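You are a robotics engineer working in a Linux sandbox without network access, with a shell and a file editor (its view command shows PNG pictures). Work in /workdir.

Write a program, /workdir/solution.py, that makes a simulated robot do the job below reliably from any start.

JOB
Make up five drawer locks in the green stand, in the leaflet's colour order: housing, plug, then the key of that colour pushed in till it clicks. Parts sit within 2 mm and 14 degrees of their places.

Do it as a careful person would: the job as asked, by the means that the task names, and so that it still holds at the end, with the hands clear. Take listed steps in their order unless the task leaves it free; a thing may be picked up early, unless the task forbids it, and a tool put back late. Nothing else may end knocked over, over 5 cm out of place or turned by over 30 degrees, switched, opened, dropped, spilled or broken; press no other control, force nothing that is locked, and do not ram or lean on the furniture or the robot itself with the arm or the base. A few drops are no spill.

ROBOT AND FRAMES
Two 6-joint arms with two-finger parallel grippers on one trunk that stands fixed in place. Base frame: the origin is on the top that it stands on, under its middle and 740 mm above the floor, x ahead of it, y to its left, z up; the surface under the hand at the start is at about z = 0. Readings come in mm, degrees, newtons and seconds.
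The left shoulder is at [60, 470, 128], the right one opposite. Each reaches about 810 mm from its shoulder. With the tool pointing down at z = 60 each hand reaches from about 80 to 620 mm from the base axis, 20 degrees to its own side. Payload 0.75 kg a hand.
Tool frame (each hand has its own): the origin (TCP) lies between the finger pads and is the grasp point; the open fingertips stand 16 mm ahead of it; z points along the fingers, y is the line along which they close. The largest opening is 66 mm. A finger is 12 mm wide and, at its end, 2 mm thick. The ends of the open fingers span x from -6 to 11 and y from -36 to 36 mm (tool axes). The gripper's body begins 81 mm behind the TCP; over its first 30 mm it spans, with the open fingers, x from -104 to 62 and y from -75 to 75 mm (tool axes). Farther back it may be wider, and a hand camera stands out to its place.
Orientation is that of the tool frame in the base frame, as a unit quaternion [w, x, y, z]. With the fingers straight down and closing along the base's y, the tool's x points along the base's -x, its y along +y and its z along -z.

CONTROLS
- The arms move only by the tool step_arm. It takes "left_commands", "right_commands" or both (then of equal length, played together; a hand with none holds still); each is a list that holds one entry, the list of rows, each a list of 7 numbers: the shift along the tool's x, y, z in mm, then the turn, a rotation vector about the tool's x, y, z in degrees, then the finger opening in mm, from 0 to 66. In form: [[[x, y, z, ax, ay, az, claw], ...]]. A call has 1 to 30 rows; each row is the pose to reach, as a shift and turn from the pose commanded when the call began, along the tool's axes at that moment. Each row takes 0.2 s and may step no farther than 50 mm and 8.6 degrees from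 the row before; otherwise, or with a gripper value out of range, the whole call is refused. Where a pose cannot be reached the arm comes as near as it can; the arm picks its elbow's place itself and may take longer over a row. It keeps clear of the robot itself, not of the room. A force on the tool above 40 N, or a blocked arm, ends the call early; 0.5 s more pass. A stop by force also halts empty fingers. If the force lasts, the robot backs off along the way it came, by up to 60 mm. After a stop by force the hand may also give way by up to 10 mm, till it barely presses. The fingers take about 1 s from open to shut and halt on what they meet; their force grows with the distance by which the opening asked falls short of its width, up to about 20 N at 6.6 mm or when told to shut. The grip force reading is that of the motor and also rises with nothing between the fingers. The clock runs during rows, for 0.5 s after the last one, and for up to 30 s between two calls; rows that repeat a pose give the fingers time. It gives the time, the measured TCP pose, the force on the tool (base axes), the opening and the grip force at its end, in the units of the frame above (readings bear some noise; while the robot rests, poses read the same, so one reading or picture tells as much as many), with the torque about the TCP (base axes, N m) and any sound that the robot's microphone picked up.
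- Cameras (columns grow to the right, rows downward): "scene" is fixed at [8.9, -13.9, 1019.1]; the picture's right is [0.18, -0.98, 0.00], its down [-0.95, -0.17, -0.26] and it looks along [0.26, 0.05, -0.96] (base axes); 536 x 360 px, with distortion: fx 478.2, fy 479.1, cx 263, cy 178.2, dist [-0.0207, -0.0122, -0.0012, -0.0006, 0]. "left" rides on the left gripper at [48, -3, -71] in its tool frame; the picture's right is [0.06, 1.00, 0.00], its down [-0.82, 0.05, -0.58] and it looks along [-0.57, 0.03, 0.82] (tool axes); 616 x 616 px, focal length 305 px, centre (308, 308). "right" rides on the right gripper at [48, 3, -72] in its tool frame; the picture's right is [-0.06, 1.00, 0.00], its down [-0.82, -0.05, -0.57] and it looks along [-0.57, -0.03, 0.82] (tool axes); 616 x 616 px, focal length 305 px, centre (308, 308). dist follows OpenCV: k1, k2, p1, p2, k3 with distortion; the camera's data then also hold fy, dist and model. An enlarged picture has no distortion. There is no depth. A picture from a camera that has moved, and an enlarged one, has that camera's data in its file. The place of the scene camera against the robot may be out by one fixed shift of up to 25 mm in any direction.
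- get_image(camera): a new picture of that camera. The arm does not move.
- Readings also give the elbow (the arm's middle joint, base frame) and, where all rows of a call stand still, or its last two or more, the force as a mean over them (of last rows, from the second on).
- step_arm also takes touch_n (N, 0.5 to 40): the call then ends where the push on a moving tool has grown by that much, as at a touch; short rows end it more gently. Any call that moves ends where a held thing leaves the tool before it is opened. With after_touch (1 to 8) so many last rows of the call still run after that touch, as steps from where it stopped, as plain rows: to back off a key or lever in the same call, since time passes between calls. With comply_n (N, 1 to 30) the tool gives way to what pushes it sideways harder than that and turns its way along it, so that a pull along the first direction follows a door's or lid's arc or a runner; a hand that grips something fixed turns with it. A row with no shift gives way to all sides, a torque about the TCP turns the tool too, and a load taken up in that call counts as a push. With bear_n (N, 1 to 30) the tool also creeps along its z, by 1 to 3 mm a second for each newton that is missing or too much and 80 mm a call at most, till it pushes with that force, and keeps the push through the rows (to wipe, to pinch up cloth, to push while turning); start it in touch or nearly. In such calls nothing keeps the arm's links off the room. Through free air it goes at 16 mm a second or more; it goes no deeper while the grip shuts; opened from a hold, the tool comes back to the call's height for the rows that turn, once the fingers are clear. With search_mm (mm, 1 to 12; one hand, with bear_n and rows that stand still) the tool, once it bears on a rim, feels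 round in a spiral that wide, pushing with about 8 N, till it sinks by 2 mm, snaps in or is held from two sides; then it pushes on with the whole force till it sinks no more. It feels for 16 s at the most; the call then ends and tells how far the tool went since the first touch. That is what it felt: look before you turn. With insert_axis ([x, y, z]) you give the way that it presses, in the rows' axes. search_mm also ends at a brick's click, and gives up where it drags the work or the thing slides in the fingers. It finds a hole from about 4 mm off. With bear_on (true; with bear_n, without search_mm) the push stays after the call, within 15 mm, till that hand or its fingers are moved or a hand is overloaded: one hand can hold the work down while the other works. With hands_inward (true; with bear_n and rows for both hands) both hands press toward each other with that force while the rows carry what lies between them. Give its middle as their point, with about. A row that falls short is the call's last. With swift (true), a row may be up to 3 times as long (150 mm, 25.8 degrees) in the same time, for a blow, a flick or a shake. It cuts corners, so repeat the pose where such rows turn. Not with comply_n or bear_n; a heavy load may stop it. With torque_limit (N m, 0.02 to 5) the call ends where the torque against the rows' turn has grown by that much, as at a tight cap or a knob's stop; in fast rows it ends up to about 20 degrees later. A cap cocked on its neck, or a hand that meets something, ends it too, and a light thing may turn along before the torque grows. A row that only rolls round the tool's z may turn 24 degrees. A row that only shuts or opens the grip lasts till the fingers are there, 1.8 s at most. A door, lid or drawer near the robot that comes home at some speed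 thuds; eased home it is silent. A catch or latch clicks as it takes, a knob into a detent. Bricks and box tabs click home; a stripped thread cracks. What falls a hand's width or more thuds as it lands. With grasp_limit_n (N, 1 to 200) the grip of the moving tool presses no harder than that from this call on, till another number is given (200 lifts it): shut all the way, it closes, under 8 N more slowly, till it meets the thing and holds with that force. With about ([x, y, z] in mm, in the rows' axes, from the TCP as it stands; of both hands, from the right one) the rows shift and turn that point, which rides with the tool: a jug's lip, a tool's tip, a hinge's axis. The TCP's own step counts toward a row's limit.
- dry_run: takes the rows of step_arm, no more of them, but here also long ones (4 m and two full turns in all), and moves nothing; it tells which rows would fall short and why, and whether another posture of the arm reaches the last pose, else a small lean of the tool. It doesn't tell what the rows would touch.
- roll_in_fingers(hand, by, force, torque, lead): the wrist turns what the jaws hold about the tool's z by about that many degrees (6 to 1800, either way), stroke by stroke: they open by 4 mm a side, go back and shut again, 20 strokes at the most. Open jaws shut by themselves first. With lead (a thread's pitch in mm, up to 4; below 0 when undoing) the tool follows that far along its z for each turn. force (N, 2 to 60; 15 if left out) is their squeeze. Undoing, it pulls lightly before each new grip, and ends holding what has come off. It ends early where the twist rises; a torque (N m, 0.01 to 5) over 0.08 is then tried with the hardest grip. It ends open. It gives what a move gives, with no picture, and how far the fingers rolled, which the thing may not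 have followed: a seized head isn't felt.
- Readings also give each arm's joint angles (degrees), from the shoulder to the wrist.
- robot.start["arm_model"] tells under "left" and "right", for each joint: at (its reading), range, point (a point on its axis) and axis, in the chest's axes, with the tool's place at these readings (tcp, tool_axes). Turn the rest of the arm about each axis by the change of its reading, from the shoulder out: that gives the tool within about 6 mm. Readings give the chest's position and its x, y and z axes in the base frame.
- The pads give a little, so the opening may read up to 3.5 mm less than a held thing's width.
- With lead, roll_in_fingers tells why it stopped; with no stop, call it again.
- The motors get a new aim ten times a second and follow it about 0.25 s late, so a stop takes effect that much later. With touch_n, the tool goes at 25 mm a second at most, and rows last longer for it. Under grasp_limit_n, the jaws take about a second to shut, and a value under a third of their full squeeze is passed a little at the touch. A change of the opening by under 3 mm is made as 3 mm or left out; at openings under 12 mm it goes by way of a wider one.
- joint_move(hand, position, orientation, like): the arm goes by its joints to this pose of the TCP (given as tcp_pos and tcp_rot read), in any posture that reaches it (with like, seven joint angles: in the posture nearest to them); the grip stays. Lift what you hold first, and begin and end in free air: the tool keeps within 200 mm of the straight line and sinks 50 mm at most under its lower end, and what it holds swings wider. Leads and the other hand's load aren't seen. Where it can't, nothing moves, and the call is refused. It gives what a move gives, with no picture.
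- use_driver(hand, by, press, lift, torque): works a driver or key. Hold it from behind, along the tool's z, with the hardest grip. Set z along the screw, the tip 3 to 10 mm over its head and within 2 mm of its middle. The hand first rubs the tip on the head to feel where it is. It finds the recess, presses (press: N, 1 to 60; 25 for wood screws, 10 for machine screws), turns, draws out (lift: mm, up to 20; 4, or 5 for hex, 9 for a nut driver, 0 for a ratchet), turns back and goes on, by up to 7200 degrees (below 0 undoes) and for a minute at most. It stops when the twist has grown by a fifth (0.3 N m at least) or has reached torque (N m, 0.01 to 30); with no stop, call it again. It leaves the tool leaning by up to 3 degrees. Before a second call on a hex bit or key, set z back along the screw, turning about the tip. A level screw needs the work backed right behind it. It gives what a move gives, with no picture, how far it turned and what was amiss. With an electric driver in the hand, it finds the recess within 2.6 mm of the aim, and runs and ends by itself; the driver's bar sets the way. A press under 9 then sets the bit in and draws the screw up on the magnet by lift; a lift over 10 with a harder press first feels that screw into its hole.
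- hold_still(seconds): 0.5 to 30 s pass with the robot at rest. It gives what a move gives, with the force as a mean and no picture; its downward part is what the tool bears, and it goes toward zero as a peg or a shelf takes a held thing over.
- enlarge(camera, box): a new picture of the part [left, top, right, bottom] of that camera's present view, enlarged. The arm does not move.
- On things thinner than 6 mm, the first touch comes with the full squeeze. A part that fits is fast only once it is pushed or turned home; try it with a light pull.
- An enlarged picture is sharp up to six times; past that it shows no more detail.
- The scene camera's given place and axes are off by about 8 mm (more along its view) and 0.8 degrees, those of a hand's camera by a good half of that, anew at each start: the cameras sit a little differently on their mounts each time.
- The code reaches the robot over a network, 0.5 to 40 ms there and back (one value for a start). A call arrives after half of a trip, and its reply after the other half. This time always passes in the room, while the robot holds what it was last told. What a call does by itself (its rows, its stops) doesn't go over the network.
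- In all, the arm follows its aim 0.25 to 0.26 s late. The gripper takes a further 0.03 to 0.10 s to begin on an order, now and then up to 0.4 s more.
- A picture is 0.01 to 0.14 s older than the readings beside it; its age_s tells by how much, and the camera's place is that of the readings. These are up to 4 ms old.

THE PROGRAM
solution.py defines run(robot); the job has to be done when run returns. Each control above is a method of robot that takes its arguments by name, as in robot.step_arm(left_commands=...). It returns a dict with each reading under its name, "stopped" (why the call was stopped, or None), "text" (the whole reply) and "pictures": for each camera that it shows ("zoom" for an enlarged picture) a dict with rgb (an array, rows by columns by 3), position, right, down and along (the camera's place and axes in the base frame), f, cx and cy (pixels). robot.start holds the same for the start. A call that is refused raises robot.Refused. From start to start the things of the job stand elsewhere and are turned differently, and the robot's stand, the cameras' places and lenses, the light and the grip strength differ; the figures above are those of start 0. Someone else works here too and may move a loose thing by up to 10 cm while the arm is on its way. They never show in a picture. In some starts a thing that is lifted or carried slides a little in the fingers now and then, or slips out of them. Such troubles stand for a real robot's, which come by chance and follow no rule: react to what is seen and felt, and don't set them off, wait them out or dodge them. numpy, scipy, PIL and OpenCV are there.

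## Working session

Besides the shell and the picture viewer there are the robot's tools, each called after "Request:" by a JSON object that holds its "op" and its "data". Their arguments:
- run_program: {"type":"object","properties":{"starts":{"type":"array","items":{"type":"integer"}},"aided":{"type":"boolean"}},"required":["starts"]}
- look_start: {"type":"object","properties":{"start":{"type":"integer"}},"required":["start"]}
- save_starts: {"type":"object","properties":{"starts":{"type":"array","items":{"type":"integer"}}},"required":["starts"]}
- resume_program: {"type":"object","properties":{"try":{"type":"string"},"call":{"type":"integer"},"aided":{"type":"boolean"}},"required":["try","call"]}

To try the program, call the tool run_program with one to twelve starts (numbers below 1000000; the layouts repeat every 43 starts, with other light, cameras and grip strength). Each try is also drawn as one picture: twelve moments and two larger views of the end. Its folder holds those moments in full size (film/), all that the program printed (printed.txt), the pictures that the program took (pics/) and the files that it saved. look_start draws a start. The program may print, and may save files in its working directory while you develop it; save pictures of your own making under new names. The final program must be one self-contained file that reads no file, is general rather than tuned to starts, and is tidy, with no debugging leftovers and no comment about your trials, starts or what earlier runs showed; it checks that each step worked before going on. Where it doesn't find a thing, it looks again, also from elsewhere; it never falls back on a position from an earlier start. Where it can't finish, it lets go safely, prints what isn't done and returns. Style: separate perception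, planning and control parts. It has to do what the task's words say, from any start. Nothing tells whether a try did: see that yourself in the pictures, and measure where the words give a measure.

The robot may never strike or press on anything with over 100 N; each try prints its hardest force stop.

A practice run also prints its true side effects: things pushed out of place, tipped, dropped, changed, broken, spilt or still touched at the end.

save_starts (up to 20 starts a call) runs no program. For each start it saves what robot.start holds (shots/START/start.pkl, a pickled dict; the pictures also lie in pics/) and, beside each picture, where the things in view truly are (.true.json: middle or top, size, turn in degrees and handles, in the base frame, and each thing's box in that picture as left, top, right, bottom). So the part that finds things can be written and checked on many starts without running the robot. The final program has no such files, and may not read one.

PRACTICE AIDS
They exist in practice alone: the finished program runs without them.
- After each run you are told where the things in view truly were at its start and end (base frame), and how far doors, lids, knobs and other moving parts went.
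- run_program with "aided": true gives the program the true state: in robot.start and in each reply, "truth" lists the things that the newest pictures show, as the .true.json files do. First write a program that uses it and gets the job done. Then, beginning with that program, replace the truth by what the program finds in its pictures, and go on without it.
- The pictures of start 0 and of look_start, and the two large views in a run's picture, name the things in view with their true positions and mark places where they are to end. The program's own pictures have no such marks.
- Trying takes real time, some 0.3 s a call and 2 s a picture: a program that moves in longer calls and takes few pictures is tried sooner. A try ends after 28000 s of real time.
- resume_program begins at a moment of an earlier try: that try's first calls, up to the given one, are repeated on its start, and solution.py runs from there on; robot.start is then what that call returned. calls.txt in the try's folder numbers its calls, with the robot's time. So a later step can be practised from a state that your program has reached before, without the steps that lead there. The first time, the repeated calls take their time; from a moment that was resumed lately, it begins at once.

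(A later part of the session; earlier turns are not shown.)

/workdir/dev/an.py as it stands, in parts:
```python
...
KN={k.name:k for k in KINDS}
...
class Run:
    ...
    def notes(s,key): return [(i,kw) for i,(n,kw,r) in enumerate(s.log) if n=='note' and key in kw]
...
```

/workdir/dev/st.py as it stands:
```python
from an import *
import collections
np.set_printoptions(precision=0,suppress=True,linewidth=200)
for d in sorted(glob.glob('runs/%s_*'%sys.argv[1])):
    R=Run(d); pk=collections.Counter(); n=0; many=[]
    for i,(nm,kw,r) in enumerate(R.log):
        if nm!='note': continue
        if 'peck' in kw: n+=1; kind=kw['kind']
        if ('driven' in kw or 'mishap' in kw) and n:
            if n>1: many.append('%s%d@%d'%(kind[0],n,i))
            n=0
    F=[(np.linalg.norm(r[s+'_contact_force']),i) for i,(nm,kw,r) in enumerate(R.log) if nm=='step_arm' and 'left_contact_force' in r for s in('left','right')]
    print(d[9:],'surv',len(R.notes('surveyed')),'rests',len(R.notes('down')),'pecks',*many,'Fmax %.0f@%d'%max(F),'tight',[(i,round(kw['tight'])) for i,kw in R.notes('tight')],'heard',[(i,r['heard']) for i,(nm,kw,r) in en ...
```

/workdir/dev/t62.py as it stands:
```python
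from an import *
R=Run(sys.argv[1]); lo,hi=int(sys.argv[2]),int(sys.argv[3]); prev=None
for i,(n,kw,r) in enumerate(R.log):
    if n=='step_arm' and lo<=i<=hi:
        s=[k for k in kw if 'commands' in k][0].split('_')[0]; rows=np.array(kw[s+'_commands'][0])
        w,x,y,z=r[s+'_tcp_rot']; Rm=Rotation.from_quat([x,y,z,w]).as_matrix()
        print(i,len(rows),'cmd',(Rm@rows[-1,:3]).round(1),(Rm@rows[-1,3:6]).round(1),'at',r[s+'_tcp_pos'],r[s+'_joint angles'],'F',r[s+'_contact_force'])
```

Request:
{"op": "run_program", "data": {"starts": [457,460,461,464,467,458,459,462,463,465], "aided": true}}

```text
start 457: the program ran to its end; ended at 884 s after 709 calls; force stops 0; side effects: none; picture: runs/038_start457/film.png
truly, at the start (base frame, mm): drawer lock housing middle [409.0, 353.0, 12.0], turned 103.0 degrees; green-capped plug middle [209.0, 130.0, 17.0], turned 37.0 degrees; drawer lock housing middle [219.0, 428.0, 12.0], turned -179.0 degrees; blue-capped plug middle [141.0, 167.0, 17.0], turned -16.0 degrees; drawer lock housing middle [175.0, -18.0, 12.0], turned -49.0 degrees; white-capped plug middle [389.0, 300.0, 17.0], turned -158.0 degrees; drawer lock housing middle [178.0, 241.0, 12.0], turned 131.0 degrees; red-capped plug middle [176.0, 304.0, 17.0], turned -144.0 degrees; drawer lock housing middle [218.0, -95.0, 12.0], turned -87.0 degrees; yellow-capped plug middle [250.0, 112.0, 23.0], turned -166.0 degrees; green key middle [212.0, -284.0, 31.0], turned -77.0 degrees; blue key middle [237.0, -389.0, 31.0], turned -77.0 degrees; white key middle [220.0, -319.0, 31.0], turned -77.0 degrees; red key middle [203.0, -249.0, 31.0], turned -77.0 degrees; yellow key middle [228.0, -354.0, 31.0], turned -77.0 degrees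; plug holder middle [335.0, 260.0, 12.0], turned -90.0 degrees
truly, at the end (base frame, mm): green-capped plug middle [265.0, 70.0, 34.0], turned 93.0 degrees; drawer lock housing middle [265.0, -80.0, 35.0], turned -90.0 degrees; white-capped plug middle [265.0, -30.0, 34.0], turned -90.0 degrees; drawer lock housing middle [265.0, -30.0, 35.0], turned -90.0 degrees; red-capped plug middle [265.0, -80.0, 34.0], turned -87.0 degrees; drawer lock housing middle [265.0, -130.0, 35.0], turned -90.0 degrees; yellow-capped plug middle [265.0, -131.0, 34.0], turned -91.0 degrees; green key middle [264.0, 70.0, 50.0], turned -86.0 degrees; blue key middle [266.0, 20.0, 50.0], turned -90.0 degrees; white key middle [266.0, -30.0, 50.0], turned -90.0 degrees; red key middle [265.0, -80.0, 50.0], turned -87.0 degrees; yellow key middle [266.0, -131.0, 51.0], turned -91.0 degrees; key holder middle [223.0, -316.0, 16.0], turned -76.0 degrees; shell board middle [235.0, 260.0, 6.0], turned -90.0 degrees; plug holder middle [335.0, 260.0, 12.0], turned -90.0 degrees; sealed carton middle [620.0, -496.0, 98.0], turned -91.0 degrees
a plug is no longer where it was seen
All five locks are made up.

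start 460: the program ran to its end; ended at 1006 s after 838 calls; force stops 0; side effects: none; picture: runs/038_start460/film.png
truly, at the start (base frame, mm): drawer lock housing middle [314.0, 91.0, 12.0], turned 133.0 degrees; green-capped plug middle [426.0, 256.0, 17.0], turned -171.0 degrees; drawer lock housing middle [204.0, 250.0, 12.0], turned 22.0 degrees; blue-capped plug middle [226.0, 109.0, 7.0], turned -100.0 degrees; drawer lock housing middle [158.0, 260.0, 12.0], turned -70.0 degrees; white-capped plug middle [191.0, 111.0, 17.0], turned -128.0 degrees; drawer lock housing middle [231.0, 145.0, 12.0], turned -165.0 degrees; red-capped plug middle [162.0, 384.0, 17.0], turned -44.0 degrees; drawer lock housing middle [327.0, -66.0, 12.0], turned -152.0 degrees; yellow-capped plug middle [160.0, 160.0, 17.0], turned 77.0 degrees; green key middle [156.0, -192.0, 31.0], turned -79.0 degrees; blue key middle [177.0, -298.0, 31.0], turned -79.0 degrees; white key middle [163.0, -227.0, 31.0], turned -79.0 degrees; red key middle [149.0, -157.0, 31.0], turned -79.0 degrees; yellow key middle [170.0, -263.0, 31.0], turned -79.0 degrees; leaflet middle [494.0, -52.0, 133.0], turned -94.0 degrees
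truly, at the end (base frame, mm): drawer lock housing middle [265.0, -80.0, 35.0], turned -91.0 degrees; green-capped plug middle [265.0, 70.0, 34.0], turned -91.0 degrees; drawer lock housing middle [265.0, 20.0, 35.0], turned 90.0 degrees; blue-capped plug middle [265.0, 20.0, 34.0], turned -93.0 degrees; drawer lock housing middle [265.0, 70.0, 35.0], turned -90.0 degrees; white-capped plug middle [265.0, -30.0, 34.0], turned -89.0 degrees; drawer lock housing middle [265.0, -30.0, 35.0], turned -90.0 degrees; red-capped plug middle [265.0, -80.0, 34.0], turned 89.0 degrees; drawer lock housing middle [265.0, -130.0, 35.0], turned -92.0 degrees; yellow-capped plug middle [266.0, -130.0, 34.0], turned 88.0 degrees; green key middle [265.0, 71.0, 50.0], turned -92.0 degrees; blue key middle [265.0, 20.0, 50.0], turned -92.0 degrees; white key middle [266.0, -30.0, 50.0], turned -90.0 degrees; red key middle [266.0, -80.0, 50.0], turned -91.0 degrees; yellow key middle [266.0, -130.0, 51.0], turned -92.0 degrees; shell board middle [231.0, 287.0, 6.0], turned -83.0 degrees
All five locks are made up.

start 461: the program ran to its end; ended at 1247 s after 1004 calls; force stops 0; side effects: none; picture: runs/038_start461/film.png
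truly, at the start (base frame, mm): drawer lock housing middle [157.0, 182.0, 12.0], turned 104.0 degrees; green-capped plug middle [150.0, 371.0, 7.0], turned -174.0 degrees; drawer lock housing middle [248.0, 184.0, 12.0], turned -89.0 degrees; blue-capped plug middle [297.0, 205.0, 17.0], turned -64.0 degrees; drawer lock housing middle [124.0, 320.0, 12.0], turned 77.0 degrees; white-capped plug middle [201.0, 418.0, 7.0], turned -1.0 degrees; drawer lock housing middle [261.0, 437.0, 12.0], turned 6.0 degrees; red-capped plug middle [318.0, 95.0, 17.0], turned -94.0 degrees; drawer lock housing middle [368.0, 255.0, 12.0], turned -95.0 degrees; yellow-capped plug middle [103.0, 251.0, 17.0], turned -68.0 degrees; green key middle [141.0, -230.0, 31.0], turned -78.0 degrees; blue key middle [164.0, -336.0, 31.0], turned -78.0 degrees; white key middle [148.0, -266.0, 31.0], turned -78.0 degrees; red key middle [133.0, -195.0, 31.0], turned -78.0 degrees; yellow key middle [156.0, -301.0, 31.0], turned -78.0 degrees; sealed carton middle [570.0, -446.0, 98.0], turned -91.0 degrees
truly, at the end (base frame, mm): drawer lock housing middle [215.0, -80.0, 35.0], turned 90.0 degrees; drawer lock housing middle [215.0, -30.0, 35.0], turned -90.0 degrees; drawer lock housing middle [215.0, 70.0, 35.0], turned 89.0 degrees; white-capped plug middle [215.0, 20.0, 34.0], turned 92.0 degrees; drawer lock housing middle [215.0, 120.0, 35.0], turned 90.0 degrees; red-capped plug middle [215.0, -30.0, 34.0], turned 91.0 degrees; drawer lock housing middle [215.0, 20.0, 35.0], turned 90.0 degrees; yellow-capped plug middle [215.0, -80.0, 34.0], turned 91.0 degrees; green key middle [214.0, 120.0, 50.0], turned -85.0 degrees; blue key middle [216.0, 70.0, 50.0], turned 87.0 degrees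; white key middle [214.0, 20.0, 50.0], turned -88.0 degrees; red key middle [215.0, -31.0, 50.0], turned -89.0 degrees; yellow key middle [215.0, -80.0, 50.0], turned -89.0 degrees; plug holder middle [281.0, 309.0, 12.0], turned -85.0 degrees; shell board middle [187.0, 308.0, 6.0], turned -92.0 degrees; sealed carton middle [570.0, -446.0, 98.0], turned -91.0 degrees
the way down to a plug is blocked
the way down to a plug is blocked
the left arm was stopped: stopped in row 3 (left hand): the held thing left the tool; the commanded pose is now the measured one
All five locks are made up.

start 464: the program ran to its end; ended at 947 s after 789 calls; force stops 0; side effects: none; picture: runs/038_start464/film.png
truly, at the start (base frame, mm): drawer lock housing middle [432.0, 297.0, 12.0], turned -107.0 degrees; green-capped plug middle [403.0, 64.0, 17.0], turned -154.0 degrees; drawer lock housing middle [188.0, 240.0, 12.0], turned -99.0 degrees; blue-capped plug middle [176.0, 296.0, 17.0], turned 52.0 degrees; drawer lock housing middle [212.0, 411.0, 12.0], turned -44.0 degrees; white-capped plug middle [136.0, 297.0, 17.0], turned -39.0 degrees; drawer lock housing middle [316.0, 7.0, 12.0], turned 62.0 degrees; red-capped plug middle [369.0, 342.0, 7.0], turned 148.0 degrees; drawer lock housing middle [217.0, -146.0, 12.0], turned 116.0 degrees; yellow-capped plug middle [166.0, 71.0, 17.0], turned -167.0 degrees; green key middle [381.0, -294.0, 31.0], turned -100.0 degrees; blue key middle [363.0, -401.0, 31.0], turned -100.0 degrees; white key middle [375.0, -330.0, 31.0], turned -100.0 degrees; red key middle [387.0, -259.0, 31.0], turned -100.0 degrees; yellow key middle [369.0, -365.0, 31.0], turned -100.0 degrees; leaflet middle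 [558.0, -45.0, 133.0], turned -91.0 degrees
truly, at the end (base frame, mm): drawer lock housing middle [265.0, 20.0, 35.0], turned -90.0 degrees; green-capped plug middle [265.0, 70.0, 34.0], turned -91.0 degrees; drawer lock housing middle [265.0, -30.0, 35.0], turned -88.0 degrees; white-capped plug middle [266.0, -30.0, 34.0], turned 93.0 degrees; drawer lock housing middle [265.0, -80.0, 35.0], turned 90.0 degrees; red-capped plug middle [266.0, -80.0, 34.0], turned -86.0 degrees; drawer lock housing middle [265.0, -130.0, 35.0], turned 90.0 degrees; yellow-capped plug middle [265.0, -130.0, 34.0], turned 91.0 degrees; green key middle [266.0, 70.0, 51.0], turned 89.0 degrees; blue key middle [266.0, 20.0, 50.0], turned -93.0 degrees; white key middle [266.0, -30.0, 50.0], turned -87.0 degrees; red key middle [266.0, -80.0, 50.0], turned -87.0 degrees; yellow key middle [266.0, -130.0, 50.0], turned -89.0 degrees; key holder middle [376.0, -330.0, 16.0], turned -100.0 degrees; shell board middle [235.0, 260.0, 6.0], turned -90.0 degrees; plug holder middle [352.0, 210.0, 12.0], turned -88.0 degrees
the right arm was stopped: stopped in row 5 (right hand): the held thing left the tool; the commanded pose is now the measured one
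All five locks are made up.

start 467: the program ran to its end; ended at 997 s after 809 calls; force stops 0; side effects: none; picture: runs/038_start467/film.png
truly, at the start (base frame, mm): drawer lock housing middle [298.0, 164.0, 10.0], turned -86.0 degrees; green-capped plug middle [212.0, -53.0, 17.0], turned -49.0 degrees; drawer lock housing middle [181.0, 288.0, 12.0], turned -139.0 degrees; blue-capped plug middle [179.0, 221.0, 17.0], turned -125.0 degrees; drawer lock housing middle [157.0, 51.0, 12.0], turned 166.0 degrees; white-capped plug middle [225.0, 56.0, 17.0], turned 45.0 degrees; drawer lock housing middle [418.0, 364.0, 12.0], turned 75.0 degrees; red-capped plug middle [309.0, 454.0, 17.0], turned -102.0 degrees; drawer lock housing middle [405.0, 30.0, 12.0], turned -178.0 degrees; yellow-capped plug middle [425.0, 323.0, 17.0], turned -160.0 degrees; green key middle [186.0, -142.0, 31.0], turned -103.0 degrees; blue key middle [162.0, -247.0, 31.0], turned -103.0 degrees; white key middle [178.0, -177.0, 31.0], turned -103.0 degrees; red key middle [194.0, -107.0, 31.0], turned -103.0 degrees; yellow key middle [170.0, -212.0, 31.0], turned -103.0 degrees; sealed carton middle [620.0, -446.0, 98.0], turned -91.0 degrees
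truly, at the end (base frame, mm): drawer lock housing middle [265.0, 20.0, 35.0], turned 90.0 degrees; drawer lock housing middle [265.0, 70.0, 35.0], turned -90.0 degrees; blue-capped plug middle [265.0, 69.0, 34.0], turned -93.0 degrees; drawer lock housing middle [265.0, -30.0, 35.0], turned -90.0 degrees; white-capped plug middle [265.0, 20.0, 34.0], turned -89.0 degrees; drawer lock housing middle [265.0, 120.0, 35.0], turned 90.0 degrees; red-capped plug middle [265.0, -30.0, 34.0], turned -86.0 degrees; drawer lock housing middle [265.0, -80.0, 35.0], turned -91.0 degrees; yellow-capped plug middle [265.0, -80.0, 34.0], turned 90.0 degrees; green key middle [265.0, 120.0, 50.0], turned -90.0 degrees; blue key middle [265.0, 70.0, 50.0], turned -93.0 degrees; white key middle [265.0, 20.0, 50.0], turned -89.0 degrees; red key middle [265.0, -30.0, 50.0], turned -87.0 degrees; yellow key middle [266.0, -80.0, 50.0], turned -89.0 degrees; shell board middle [235.0, 310.0, 6.0], turned -90.0 degrees; plug holder middle [335.0, 310.0, 12.0], turned -90.0 degrees
the housing isn't in the red lock
the housing isn't in the red lock
All five locks are made up.

start 458: the program ran to its end; ended at 862 s after 717 calls; force stops 0; side effects: none; picture: runs/038_start458/film.png
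truly, at the start (base frame, mm): drawer lock housing middle [267.0, 340.0, 12.0], turned 32.0 degrees; green-capped plug middle [265.0, -12.0, 17.0], turned -166.0 degrees; drawer lock housing middle [475.0, 239.0, 12.0], turned 75.0 degrees; blue-capped plug middle [305.0, 358.0, 17.0], turned 113.0 degrees; drawer lock housing middle [453.0, 133.0, 12.0], turned 175.0 degrees; white-capped plug middle [439.0, -32.0, 17.0], turned 52.0 degrees; drawer lock housing middle [450.0, 178.0, 12.0], turned 70.0 degrees; red-capped plug middle [239.0, 44.0, 17.0], turned 26.0 degrees; drawer lock housing middle [198.0, 225.0, 12.0], turned -52.0 degrees; yellow-capped plug middle [194.0, 263.0, 17.0], turned -173.0 degrees; green key middle [230.0, -260.0, 31.0], turned -116.0 degrees; blue key middle [183.0, -357.0, 31.0], turned -116.0 degrees; white key middle [214.0, -292.0, 31.0], turned -116.0 degrees; red key middle [245.0, -227.0, 31.0], turned -116.0 degrees; yellow key middle [198.0, -325.0, 31.0], turned -116.0 degrees; sealed carton middle [670.0, -546.0, 98.0], turned -91.0 degrees
truly, at the end (base frame, mm): drawer lock housing middle [315.0, 20.0, 35.0], turned 90.0 degrees; green-capped plug middle [316.0, 20.0, 34.0], turned 92.0 degrees; drawer lock housing middle [315.0, -30.0, 35.0], turned 90.0 degrees; blue-capped plug middle [315.0, -30.0, 34.0], turned 90.0 degrees; drawer lock housing middle [315.0, -180.0, 35.0], turned 90.0 degrees; white-capped plug middle [315.0, -80.0, 34.0], turned 89.0 degrees; drawer lock housing middle [315.0, -130.0, 35.0], turned 93.0 degrees; red-capped plug middle [316.0, -130.0, 34.0], turned -89.0 degrees; drawer lock housing middle [315.0, -80.0, 35.0], turned 90.0 degrees; yellow-capped plug middle [316.0,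 -180.0, 34.0], turned 91.0 degrees; green key middle [316.0, 20.0, 50.0], turned -89.0 degrees; blue key middle [316.0, -30.0, 50.0], turned -90.0 degrees; white key middle [315.0, -80.0, 50.0], turned -90.0 degrees; red key middle [316.0, -130.0, 51.0], turned -89.0 degrees; yellow key middle [316.0, -180.0, 50.0], turned -89.0 degrees; key holder middle [214.0, -291.0, 16.0], turned -116.0 degrees
All five locks are made up.

start 459: the program ran to its end; ended at 840 s after 696 calls; force stops 0; side effects: none; picture: runs/038_start459/film.png
truly, at the start (base frame, mm): drawer lock housing middle [212.0, 178.0, 12.0], turned 158.0 degrees; green-capped plug middle [206.0, -4.0, 17.0], turned 135.0 degrees; drawer lock housing middle [309.0, 82.0, 12.0], turned 165.0 degrees; blue-capped plug middle [327.0, 360.0, 17.0], turned 39.0 degrees; drawer lock housing middle [451.0, 57.0, 12.0], turned -145.0 degrees; white-capped plug middle [216.0, 111.0, 17.0], turned -87.0 degrees; drawer lock housing middle [479.0, 245.0, 12.0], turned -77.0 degrees; red-capped plug middle [462.0, 122.0, 17.0], turned 127.0 degrees; drawer lock housing middle [265.0, 65.0, 12.0], turned -143.0 degrees; yellow-capped plug middle [369.0, 26.0, 17.0], turned 32.0 degrees; green key middle [319.0, -337.0, 31.0], turned -125.0 degrees; blue key middle [256.0, -425.0, 31.0], turned -125.0 degrees; white key middle [298.0, -367.0, 31.0], turned -125.0 degrees; red key middle [340.0, -308.0, 31.0], turned -125.0 degrees; yellow key middle [277.0, -396.0, 31.0], turned -125.0 degrees; leaflet middle [610.0, -121.0, 133.0], turned -85.0 degrees
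truly, at the end (base frame, mm): drawer lock housing middle [315.0, -30.0, 35.0], turned 90.0 degrees; drawer lock housing middle [315.0, -80.0, 35.0], turned 90.0 degrees; blue-capped plug middle [315.0, -30.0, 34.0], turned -90.0 degrees; drawer lock housing middle [315.0, -180.0, 35.0], turned -90.0 degrees; white-capped plug middle [315.0, -80.0, 34.0], turned -86.0 degrees; drawer lock housing middle [315.0, 20.0, 35.0], turned -90.0 degrees; red-capped plug middle [315.0, -130.0, 34.0], turned 89.0 degrees; drawer lock housing middle [315.0, -130.0, 35.0], turned -90.0 degrees; yellow-capped plug middle [315.0, -180.0, 34.0], turned -90.0 degrees; green key middle [316.0, 20.0, 50.0], turned -87.0 degrees; blue key middle [316.0, -29.0, 50.0], turned -90.0 degrees; white key middle [316.0, -79.0, 50.0], turned -86.0 degrees; red key middle [315.0, -130.0, 50.0], turned -91.0 degrees; yellow key middle [316.0, -180.0, 50.0], turned -90.0 degrees; key holder middle [300.0, -364.0, 16.0], turned -126.0 degrees; shell board middle [285.0, 210.0, 6.0], turned -90.0 degrees
All five locks are made up.

start 462: the program ran to its end; ended at 767 s after 645 calls; force stops 0; side effects: none; picture: runs/038_start462/film.png
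truly, at the start (base frame, mm): drawer lock housing middle [482.0, 166.0, 12.0], turned -83.0 degrees; green-capped plug middle [397.0, 362.0, 17.0], turned 66.0 degrees; drawer lock housing middle [384.0, -78.0, 12.0], turned -26.0 degrees; blue-capped plug middle [245.0, 253.0, 17.0], turned -128.0 degrees; drawer lock housing middle [223.0, 32.0, 12.0], turned 46.0 degrees; white-capped plug middle [454.0, 292.0, 17.0], turned -46.0 degrees; drawer lock housing middle [367.0, -8.0, 12.0], turned -24.0 degrees; red-capped plug middle [426.0, -69.0, 17.0], turned 139.0 degrees; drawer lock housing middle [356.0, 54.0, 12.0], turned -34.0 degrees; yellow-capped plug middle [217.0, 104.0, 17.0], turned 128.0 degrees; green key middle [189.0, -311.0, 31.0], turned -74.0 degrees; blue key middle [219.0, -415.0, 31.0], turned -74.0 degrees; white key middle [199.0, -346.0, 31.0], turned -74.0 degrees; red key middle [178.0, -277.0, 31.0], turned -74.0 degrees; yellow key middle [209.0, -380.0, 31.0], turned -74.0 degrees; shell board middle [285.0, 210.0, 6.0], turned -90.0 degrees
truly, at the end (base frame, mm): drawer lock housing middle [315.0, -180.0, 35.0], turned -90.0 degrees; drawer lock housing middle [315.0, -80.0, 35.0], turned -90.0 degrees; white-capped plug middle [316.0, -80.0, 34.0], turned -92.0 degrees; drawer lock housing middle [315.0, -130.0, 35.0], turned 90.0 degrees; red-capped plug middle [315.0, -130.0, 34.0], turned 88.0 degrees; drawer lock housing middle [315.0, -30.0, 35.0], turned -90.0 degrees; yellow-capped plug middle [316.0, -180.0, 34.0], turned 91.0 degrees; green key middle [316.0, 20.0, 50.0], turned -92.0 degrees; blue key middle [316.0, -30.0, 50.0], turned 90.0 degrees; white key middle [316.0, -80.0, 50.0], turned -92.0 degrees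; red key middle [316.0, -130.0, 50.0], turned -92.0 degrees; yellow key middle [316.0, -180.0, 50.0], turned 91.0 degrees; key holder middle [197.0, -346.0, 16.0], turned -76.0 degrees; shell board middle [285.0, 210.0, 6.0], turned -90.0 degrees; plug holder middle [385.0, 210.0, 12.0], turned -90.0 degrees; sealed carton middle [670.0, -546.0, 98.0], turned -91.0 degrees
All five locks are made up.

start 463: the program ran to its end; ended at 815 s after 694 calls; force stops 0; side effects: none; picture: runs/038_start463/film.png
truly, at the start (base frame, mm): drawer lock housing middle [310.0, 381.0, 12.0], turned 19.0 degrees; green-capped plug middle [347.0, 248.0, 17.0], turned -70.0 degrees; drawer lock housing middle [393.0, 380.0, 12.0], turned 88.0 degrees; blue-capped plug middle [320.0, 141.0, 17.0], turned -151.0 degrees; drawer lock housing middle [451.0, 258.0, 12.0], turned -6.0 degrees; white-capped plug middle [250.0, 229.0, 17.0], turned -108.0 degrees; drawer lock housing middle [197.0, 156.0, 12.0], turned -167.0 degrees; red-capped plug middle [450.0, -84.0, 17.0], turned -47.0 degrees; drawer lock housing middle [445.0, 150.0, 12.0], turned -144.0 degrees; yellow-capped plug middle [379.0, 39.0, 17.0], turned 141.0 degrees; green key middle [447.0, -286.0, 31.0], turned -122.0 degrees; blue key middle [389.0, -377.0, 31.0], turned -122.0 degrees; white key middle [428.0, -316.0, 31.0], turned -122.0 degrees; red key middle [466.0, -255.0, 31.0], turned -122.0 degrees; yellow key middle [408.0, -347.0, 31.0], turned -122.0 degrees; shell board middle [285.0, 260.0, 6.0], turned -90.0 degrees
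truly, at the end (base frame, mm): blue-capped plug middle [316.0, 20.0, 34.0], turned -89.0 degrees; drawer lock housing middle [315.0, -30.0, 35.0], turned 92.0 degrees; white-capped plug middle [316.0, -30.0, 34.0], turned 89.0 degrees; drawer lock housing middle [315.0, -80.0, 35.0], turned -90.0 degrees; red-capped plug middle [315.0, -81.0, 34.0], turned -89.0 degrees; drawer lock housing middle [315.0, -130.0, 35.0], turned -90.0 degrees; yellow-capped plug middle [316.0, -130.0, 34.0], turned 89.0 degrees; green key middle [315.0, 69.0, 50.0], turned -90.0 degrees; blue key middle [315.0, 20.0, 50.0], turned -89.0 degrees; white key middle [316.0, -30.0, 51.0], turned -91.0 degrees; red key middle [314.0, -81.0, 50.0], turned -89.0 degrees; yellow key middle [316.0, -130.0, 50.0], turned -91.0 degrees; key holder middle [426.0, -317.0, 16.0], turned -122.0 degrees; shell board middle [285.0, 260.0, 6.0], turned -90.0 degrees; plug holder middle [385.0, 260.0, 12.0], turned -90.0 degrees; sealed carton middle [670.0, -496.0, 98.0], turned -91.0 degrees
All five locks are made up.

start 465: the program ran to its end; ended at 816 s after 713 calls; force stops 0; side effects: none; picture: runs/038_start465/film.png
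truly, at the start (base frame, mm): drawer lock housing middle [204.0, 8.0, 12.0], turned -28.0 degrees; green-capped plug middle [274.0, 275.0, 17.0], turned 80.0 degrees; drawer lock housing middle [373.0, 424.0, 12.0], turned -6.0 degrees; blue-capped plug middle [140.0, 194.0, 17.0], turned 86.0 degrees; drawer lock housing middle [426.0, 238.0, 12.0], turned 34.0 degrees; white-capped plug middle [219.0, -50.0, 17.0], turned -118.0 degrees; drawer lock housing middle [368.0, 65.0, 12.0], turned 76.0 degrees; yellow-capped plug middle [307.0, 125.0, 17.0], turned -126.0 degrees; green key middle [386.0, -188.0, 31.0], turned -107.0 degrees; blue key middle [354.0, -291.0, 31.0], turned -107.0 degrees; white key middle [376.0, -222.0, 31.0], turned -107.0 degrees; red key middle [397.0, -154.0, 31.0], turned -107.0 degrees; yellow key middle [365.0, -257.0, 31.0], turned -107.0 degrees; plug holder middle [335.0, 260.0, 12.0], turned -90.0 degrees; key holder middle [376.0, -222.0, 16.0], turned -107.0 degrees; shell board middle [235.0, 260.0, 6.0], turned -90.0 degrees
truly, at the end (base frame, mm): drawer lock housing middle [265.0, -80.0, 35.0], turned -91.0 degrees; drawer lock housing middle [265.0, 70.0, 35.0], turned 90.0 degrees; drawer lock housing middle [265.0, -30.0, 35.0], turned 90.0 degrees; white-capped plug middle [265.0, -30.0, 34.0], turned -93.0 degrees; drawer lock housing middle [265.0, -130.0, 35.0], turned 90.0 degrees; red-capped plug middle [264.0, -80.0, 34.0], turned 91.0 degrees; drawer lock housing middle [265.0, 20.0, 35.0], turned -90.0 degrees; yellow-capped plug middle [265.0, -130.0, 34.0], turned -89.0 degrees; green key middle [266.0, 70.0, 50.0], turned -92.0 degrees; blue key middle [265.0, 20.0, 50.0], turned -89.0 degrees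; white key middle [266.0, -30.0, 50.0], turned -93.0 degrees; red key middle [265.0, -80.0, 50.0], turned -90.0 degrees; yellow key middle [265.0, -130.0, 50.0], turned -89.0 degrees; shell board middle [235.0, 260.0, 6.0], turned -90.0 degrees; plug holder middle [335.0, 260.0, 12.0], turned -90.0 degrees; key holder middle [372.0, -224.0, 16.0], turned -108.0 degrees
the left arm was stopped: stopped in row 5 (left hand): the held thing left the tool; the commanded pose is now the measured one
All five locks are made up.
```

```bash
cd /workdir && export OMP_NUM_THREADS=1 OPENBLAS_NUM_THREADS=1 && python3 dev/st.py 038 2>&1 | cut -c1-220; python3 dev/tl.py runs/038_start467 2>&1 | cut -c1-170 | grep -n -B12 -A6 "isn't in" | head -70
```

```text
start457 surv 2 rests 1 pecks h2@418 h2@674 Fmax 20@574 tight [] heard [] mis [(1098, 'a plug is no longer wh')] minH 0.44 minIN 0.57 min2 0.45
start458 surv 1 rests 2 pecks p2@1211 Fmax 17@1272 tight [] heard [] mis [] minH 0.41 minIN 0.66 min2 0.50
start459 surv 1 rests 1 pecks h2@562 h2@668 Fmax 17@1214 tight [] heard [] mis [] minH 0.52 minIN 0.59 min2 0.57
start460 surv 3 rests 3 pecks h2@610 h2@869 Fmax 14@1776 tight [] heard [] mis [] minH 0.49 minIN 0.56 min2 0.42
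start461 surv 5 rests 2 pecks h3@381 h2@662 p2@1648 Fmax 28@1061 tight [] heard [] mis [(790, 'the way down to a plug'), (915, 'the way down to a plug'), (1065, 'the left arm was stoppe held thing left')] minH 0.51 minIN
start462 surv 1 rests 0 pecks h2@306 h2@526 Fmax 17@1096 tight [] heard [] mis [] minH 0.55 minIN 0.70 min2 0.57
start463 surv 1 rests 1 pecks h2@329 Fmax 18@1318 tight [] heard [] mis [] minH 0.56 minIN 0.67 min2 0.60
start464 surv 2 rests 1 pecks h2@329 h3@454 h3@745 Fmax 15@1458 tight [] heard [] mis [(1308, 'the right arm was stopthe held thing le')] minH 0.44 minIN 0.59 min2 0.50
start465 surv 2 rests 0 pecks h2@479 h2@702 p2@906 Fmax 17@1159 tight [] heard [] mis [(522, 'the left arm was stoppe held thing left')] minH 0.54 minIN 0.62 min2 0.60
start467 surv 1 rests 1 pecks h2@435 Fmax 30@1532 tight [] heard [] mis [(673, "the housing isn't in t"), (689, "the housing isn't in t")] minH 0.49 minIN 0.37 min2 0.52
2-265 SURVEY 16 parts 3 boards 
3-266 c83 t99 PICK housing l c43 (418.1 361.5 24.0) lean1 saw[hr83/1] 
4-277 c85 t127 PICK housing l c30 (418.0 362.5 24.1) lean0 2nd72(-0.3 0.2 0.5) g(-0.4 -0.3 -0.4) H56 SEAT c43 H72 S65 H78 S59 peck5.8(0.1 0.2) drv6.4 S63 IN76/85(-0.0 -0.1 
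5-342 c117 t159 PICK housing l c41 (180.8 286.0 24.0) lean1 S72 saw[hr81/1] 
6-354 c119 t163 PICK housing l c30 (180.1 287.3 24.0) lean1 2nd69(-0.2 0.3 0.8) g(0.2 1.0 1.5) H66 SEAT c41 H68(-0.0 0.0 0.6 -0.2 0.3 11.6) S69 SEAT c43 H68 S76 H64 S72 pec
7-444 c162 t206 PICK housing l c390 (285.4 166.8 18.4) lean41 S72 saw[hw48/25] 
8-457 c164 t213 PICK housing l c122 (308.9 162.0 11.1) lean43 S67 saw[hw46/1] 
9-468 c167 t228 PICK housing l c98 (310.2 162.5 11.0) lean43 2nd52(-0.3 0.0 -0.3) g(-1.5 0.2 -2.8) H73(-1.4 -0.1 0.8 3.2 -0.4 -9.7) REST(100.0 250.0 24.0) c107 H81 down(-0.
10-513 c192 t261 PICK housing l c42 (99.4 254.3 24.2) lean1 saw[hw81/0] 
11-524 c194 t264 PICK housing l c30 (99.2 254.5 24.0) lean0 2nd67(-0.0 -0.0 0.2) g(-0.3 -0.5 0.4) H58 SEAT c44 H71 S76 H70 S71 peck5.5(-0.0 -0.0) drv4.6 S67 IN74/81(0.0 -0.3
12-591 c227 t298 PICK housing r c42 (154.7 49.5 24.0) lean4 saw[hr80/2] 
13-602 c230 t308 PICK housing r c31 (155.7 47.6 24.0) lean0 2nd66(-0.0 -0.1 -0.3) g(0.2 0.7 -1.6) H53 SEAT c43 H72 S76 H75 S75 peck5.1(5.0 1.0) drv13.5 S59 IN47/38(-3.5 5.5 
14:673 !!the housing isn't in the red lock S65 IN75/74(-3.3 6.7 16.2 1.2) 
15-680 c269 t356 PICK housing r c50 (268.9 -27.7 63.2) lean22 S43 IN46/48(-3.3 6.1 15.9 -0.7) 
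16:689 !!the housing isn't in the red lock S65 IN38/37(0.9 -1.7 6.5 13.2) S64 IN63/76(-3.4 5.5 14.8 0.3) 
17-702 c280 t391 PICK housing r c50 (269.7 -28.4 61.8) lean19 S59 IN76/72(-3.4 6.6 16.4 1.1) 
18-709 c283 t402 PICK housing r c42 (272.4 -27.7 63.5) lean22 2nd78(-0.4 -0.0 -1.3) g(0.2 0.2 1.2) H72 SEAT c43 H75 S76 H77 S71 peck7.1(-0.2 0.5) drv5.3 S73 IN71/72(-0.0 0.2
19-787 c322 t445 PICK housing l c55 (403.4 28.2 24.0) lean10 saw[hy84/2] 
20-800 c325 t456 PICK housing l c43 (404.3 29.8 24.1) lean9 2nd66(-0.2 -0.2 -0.5) g(-0.3 0.2 -2.2) H63 SEAT c53 H74 S72 H76 S70 peck5.8(-0.0 -0.2) drv9.0 S65 IN72/83(0.2 0.1
21-865 c357 t490 PICK plug l c42 (210.5 -54.8 33.0) lean2 S87 S62 saw[pg75/2] 
22-876 c359 t495 PICK plug l c30 (211.0 -52.5 33.0) lean1 2nd66(-0.4 -0.6 -1.8) g(0.2 0.2 -0.8) H63 SEAT c40 H65 S70 H68 S70 peck12.1(-0.2 0.4) drv5.5 S67 IN78/82(-0.1 0.3 -
```

```bash
cd /workdir && export OMP_NUM_THREADS=1 OPENBLAS_NUM_THREADS=1 && python3 dev/tl.py runs/038_start467 630 676 -v 2>&1 | cut -c1-220 | head -50; python3 dev/t62.py runs/038_start467 640 672 | cut -c1-200
```

```text
H53(-1.3 -0.1 -0.2 -0.6 -0.5 -0.1) SEAT c43 H72(-0.0 0.0 0.1 0.1 0.2 -0.1) S76(-0.1 -0.0 -0.6) 
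   cr(-0.6 0.1 -0.5) F(0.3 0.5 2.1) sh-3.1 H75(-0.1 -0.0 0.2 -0.2 -0.2 0.1) S75(0.0 0.1 -0.6) 
   cr(-1.3 -1.2 5.4) F(0.8 0.5 8.3) sh-4.7 
   cr(-0.3 0.1 4.1) F(0.6 1.6 6.9) sh0.8 
   cr(1.2 0.7 3.3) F(-0.8 -2.6 7.9) sh1.2 
   cr(3.4 0.8 1.8) F(3.3 3.7 8.5) sh1.7 
   cr(5.0 1.0 0.4) F(-1.2 -6.3 3.5) sh0.4 peck5.1(5.0 1.0) 
   cr(0.7 0.1 6.9) F(-1.1 -6.0 11.5) sh2.8 
   cr(0.9 1.6 5.8) F(-0.2 -6.0 15.1) sh2.9 drv13.5 S59(-0.2 -0.1 -0.3) IN47/38(-3.5 5.5 17.3 1.0) 
673 !!the housing isn't in the red lock 
640 2 cmd [-0.2  4.5 -8.1] [-1.   0.5  0.3] at [266.0, -33.9, 91.6] [63.1, 28.5, 0.0, 75.5, 4.0, 77.3, 63.5] F [-3.6, -6.4, -0.7]
641 2 cmd [ -2.   -0.7 -10.8] [-0.1  0.5 -0.2] at [266.2, -32.3, 84.6] [63.1, 29.2, 0.0, 75.6, 4.2, 76.6, 63.5] F [0.3, 0.5, 2.1]
647 2 cmd [-0.2 -0.5 -6.9] [-0.5  0.3 -0. ] at [265.5, -33.4, 78.1] [63.1, 29.5, 0.0, 76.5, 4.3, 75.6, 63.4] F [0.8, 0.5, 8.3]
649 2 cmd [ 1.3  0.2 -4.7] [ 0.1 -0.4 -0. ] at [266.5, -32.4, 76.9] [63.0, 29.5, 0.0, 76.7, 4.3, 75.0, 63.2] F [0.6, 1.6, 6.9]
651 2 cmd [ 0.3 -0.1 -2. ] [-0.  -0.1 -0. ] at [268.0, -31.9, 76.1] [62.9, 29.6, 0.0, 76.7, 4.4, 74.7, 63.1] F [-0.8, -2.6, 7.9]
653 2 cmd [-2.9  0.4 -1.8] [0.2 0.8 0.7] at [270.3, -32.0, 74.6] [62.6, 29.7, 0.0, 76.9, 4.4, 74.1, 62.9] F [3.3, 3.7, 8.5]
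655 2 cmd [0.2 3.6 3.2] [-0.1 -0.7 -0. ] at [271.9, -31.3, 73.1] [62.6, 30.5, 0.0, 75.8, 4.1, 75.2, 63.1] F [-1.2, -6.3, 3.5]
658 2 cmd [-0.1 -0.3 -7.4] [-0.3  0.2 -0. ] at [272.6, -31.2, 71.9] [62.6, 30.7, 0.0, 75.7, 4.0, 75.1, 63.3] F [-1.1, -6.0, 11.5]
660 2 cmd [ 0. -0. -4.] [-0. -0. -0.] at [272.8, -29.8, 70.8] [62.6, 30.8, 0.0, 75.6, 4.0, 74.6, 63.2] F [-0.2, -6.0, 15.1]
663 2 cmd [ 9.9  0.5 14.6] [ 1.3 -0.6 -0.6] at [273.0, -29.0, 70.2] [62.5, 31.2, 0.0, 75.1, 4.3, 75.0, 62.9] F [-3.8, -7.1, -2.1]
664 3 cmd [ 0. -0.  0.] [ 0. -0.  0.] at [273.5, -27.9, 71.6] [62.5, 31.2, 0.0, 74.8, 4.3, 75.2, 63.1] F [-2.6, -4.6, -0.7]
665 3 cmd [ 0.8  1.8 22.6] [ 0.8 -0.4  0.2] at [273.1, -29.0, 80.9] [62.5, 30.9, 0.0, 73.6, 4.3, 77.2, 63.2] F [1.7, 2.1, -2.9]
666 2 cmd [-0.2 -0.1 28. ] [0.  0.1 0.3] at [273.6, -27.6, 110.3] [62.5, 29.9, 0.0, 69.5, 4.3, 82.3, 63.3] F [-0.2, 1.6, -3.2]
671 3 cmd [-0.   0.  14.1] [0.  0.  0.2] at [273.3, -27.8, 123.5] [62.5, 29.3, 0.0, 67.9, 4.3, 84.4, 63.3] F [-0.1, 2.0, -3.7]
672 2 cmd [ 0. -0. 28.] [0.  0.  0.4] at [273.4, -28.9, 152.1] [62.4, 28.9, 0.0, 63.1, 4.3, 90.0, 63.1] F [1.8, 1.8, -2.5]
```

```bash
cd /workdir && export OMP_NUM_THREADS=1 OPENBLAS_NUM_THREADS=1 && python3 dev/tl.py runs/038_start461 720 1130 2>&1 | cut -c1-330 | head -50
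```

```text
H71 S66 peck9.1(-0.4 -0.3) drv4.0 S63 IN73/81(0.0 -0.3 -0.2 0.7) 
758 c301 t380 PICK plug l c517 (148.6 356.9 7.4) lean19 S77 saw[pg58/3] 
769 c303 t387 PICK plug l c569 (149.6 356.6 10.1) lean16 
790 !!the way down to a plug is blocked 
868 SURVEY 10 parts 3 boards 
869 c335 t410 PICK plug l c522 (148.7 357.3 10.6) lean17 S78 saw[pg44/1] 
877 c337 t427 PICK plug l c518 (149.4 356.5 10.8) lean16 2nd49(-0.1 0.2 -1.2) 
915 !!the way down to a plug is blocked 
994 SURVEY 10 parts 3 boards 
995 c377 t456 PICK plug l c536 (148.8 357.2 10.7) lean17 S75 saw[pg50/1] 
1005 c379 t473 PICK plug l c536 (149.7 356.7 10.4) lean17 2nd50(-0.1 -0.0 -1.1) g(-0.6 0.6 5.7) STOP stopped in row 3 (left hand): the held thing left the tool;  
1065 !!the left arm was stopped: stopped in row 3 (left hand): the held thing left the tool; the commanded pose is now the measured one 
```

```bash
cd /workdir && export OMP_NUM_THREADS=1 OPENBLAS_NUM_THREADS=1 && cat > dev/t64.py <<'E'
from an import *
import glob
L=[]
for d in sorted(glob.glob('runs/03[23678]_start*')):
    R=Run(d)
    for i,kw in R.notes('peck'):
        k=KN[kw['kind']]
        if kw['depth']>k.lead-1: L.append((float(np.linalg.norm(kw['peck'][:2])),kw['kind'],d[5:],i))
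for k in KN:
    z=np.array([g[0] for g in L if g[1]==k]); print(k,len(z),np.percentile(z,[50,90,97,99,100]).round(1))
print([(round(g[0],1),)+g[1:] for g in L if g[0]>1.8])
E
python3 dev/t64.py; python3 dev/tl.py runs/038_start461 765 1070 -v 2>&1 | cut -c1-200 | head -70;  python3 dev/pv.py runs/038_start461 768 876 886 1004 1014
```

```text
housing 267 [0.4 0.8 1.1 2.7 5.2]
plug 265 [0.5 1.  1.3 1.5 2.6]
key 269 [0.7 1.4 1.9 2.3 3.3]
[(1.8, 'key', '032_start18', 1258), (2.2, 'key', '032_start29', 1269), (2.1, 'key', '032_start29', 1355), (2.3, 'housing', '033_start38', 1165), (1.8, 'key', '033_start39', 1452), (2.0, 'key', '033_start39', 1753), (4.7, 'housing', '033_start40', 373), (2.6, 'plug', '033_start51', 1060), (3.3, 'key', '033_start51', 1530), (1.8, 'key', '036_start444', 1821), (2.0, 'housing', '037_start441', 298), (2.2, 'housing', '037_start449', 527), (1.9, 'key', '037_start453', 1767), (2.0, 'housing', '037_start47', 521), (3.4, 'housing', '037_start56', 438), (2.5, 'key', '038_start460', 1702), (1.8, 'key', '038_start463', 1617), (2.0, 'key', '038_start465', 1322), (5.2, 'housing', '038_start467', 657), (2.8, 'key', '038_start467', 1501), (1.9, 'key', '038_start467', 1758)]
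saw[pg58/3] 
769 c303 t387 PICK plug l c569 (149.6 356.6 10.1) lean16 
   cr(-0.9 1.6 5.7) F(0.7 -1.0 2.8) sh-2.1 
   cr(-0.6 1.3 3.1) F(0.3 -0.2 2.3) sh3.1 
   cr(-0.9 2.4 2.7) F(0.3 -1.3 2.1) sh5.8 
   cr(-1.0 2.5 2.6) F(1.6 -1.5 1.7) sh8.5 
   cr(-1.0 2.1 1.9) F(-0.6 -0.8 3.1) sh10.4 
   cr(-1.0 2.3 1.7) F(-0.4 -0.2 2.8) sh12.1 
   cr(-1.0 2.4 1.7) F(-0.6 -0.1 0.8) sh13.8 
   cr(-1.0 2.5 1.6) F(-0.5 0.1 1.9) sh15.4 
790 !!the way down to a plug is blocked 
868 SURVEY 10 parts 3 boards 
869 c335 t410 PICK plug l c522 (148.7 357.3 10.6) lean17 S78(1.4 -1.2 -2.7) saw[pg44/1] 
877 c337 t427 PICK plug l c518 (149.4 356.5 10.8) lean16 
   cr(-2.0 2.1 5.9) F(0.8 -0.4 2.7) sh-2.7 
   cr(-1.7 0.7 2.1) F(0.0 -1.9 2.4) sh2.1 
   cr(-1.7 0.9 2.0) F(-1.4 -0.7 3.1) sh2.0 
   cr(-1.8 1.0 1.9) F(-0.2 -0.7 2.6) sh3.9 
   cr(-1.8 1.1 1.8) F(0.2 -0.6 3.1) sh5.6 
   cr(-1.8 1.2 1.7) F(-0.2 -0.8 2.8) sh7.3 
   cr(-1.9 1.5 1.6) F(0.0 -0.8 2.1) sh8.9 
   cr(-2.0 1.6 1.6) F(-0.6 0.0 2.8) sh10.5 
   cr(-2.0 1.7 1.5) F(-0.1 -0.4 3.4) sh12.0 
   cr(0.1 0.2 0.4) F(-1.1 0.3 2.4) sh12.4 2nd49(-0.1 0.2 -1.2) 
   cr(0.3 -0.9 11.4) F(0.5 -0.6 2.9) sh0.2 
   cr(0.3 -0.7 11.3) F(0.4 -0.2 2.9) sh3.9 
   cr(0.2 -0.6 11.2) F(0.4 0.0 3.0) sh7.8 
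   cr(0.2 -0.5 11.1) F(-0.3 -0.6 3.2) sh11.7 
   cr(0.3 -0.4 11.2) F(-0.4 0.0 2.1) sh15.8 
915 !!the way down to a plug is blocked 
994 SURVEY 10 parts 3 boards 
995 c377 t456 PICK plug l c536 (148.8 357.2 10.7) lean17 S75(0.9 0.0 -2.9) saw[pg50/1] 
1005 c379 t473 PICK plug l c536 (149.7 356.7 10.4) lean17 
   cr(1.8 0.0 5.5) F(0.2 -0.2 2.7) sh0.0 
   cr(0.2 -1.2 -0.1) F(-0.6 -0.5 3.4) sh-0.1 2nd50(-0.1 -0.0 -1.1) 
   cr(-0.6 -0.0 10.7) F(0.8 -0.7 1.1) sh-0.1 
   cr(-0.5 0.2 6.5) F(0.2 -0.5 2.4) sh-0.2 
   cr(0.3 0.3 2.6) F(0.2 -0.4 3.0) sh0.2 
   cr(-0.2 0.1 1.2) F(0.1 -0.6 3.4) sh1.2 
   cr(-0.3 0.3 1.1) F(0.8 0.1 3.5) sh2.3 
   cr(-0.3 0.4 1.0) F(-0.2 -0.1 2.7) sh3.3 
   cr(-0.4 0.7 0.9) F(0.7 -0.9 2.2) sh4.2 
   cr(-0.4 0.9 1.1) F(0.1 -0.6 2.5) sh5.5 
   cr(-0.5 1.0 1.0) F(0.5 0.0 1.9) sh6.5 
   cr(-0.4 1.2 1.0) F(0.0 -0.7 3.7) sh7.5 
   cr(-0.4 1.1 0.9) F(0.2 -0.9 5.4) sh8.4 
   cr(-0.4 1.1 0.9) F(0.5 -0.9 6.0) sh9.4 
   cr(-0.4 1.1 0.9) F(0.0 -0.4 5.9) sh10.4 
   cr(-0.4 1.1 0.9) F(-0.2 -0.6 6.5) sh11.4 
   cr(-0.5 1.0 0.9) F(0.6 -0.2 4.7) sh12.4 
   cr(-0.8 0.9 13.7) F(-0.5 -0.8 3.5) sh-1.2 
   cr(-0.5 0.6 10.4) F(0.2 -1.0 3.7) sh-1.3 
   cr(0.7 0.7 7.4) F(1.0 -0.5 2.5) sh-1.0 
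   cr(-0.6 0.7 4.7) F(0.6 2.2 14.1) sh-0.7 g(-0.6 0.6 5.7) STOP stopped in row 3 (left hand): the held thing left the tool;  
1065 !!the left arm was stopped: stopped in row 3 (left hand): the held thing left the tool; the commanded pose is now the measured one 
```

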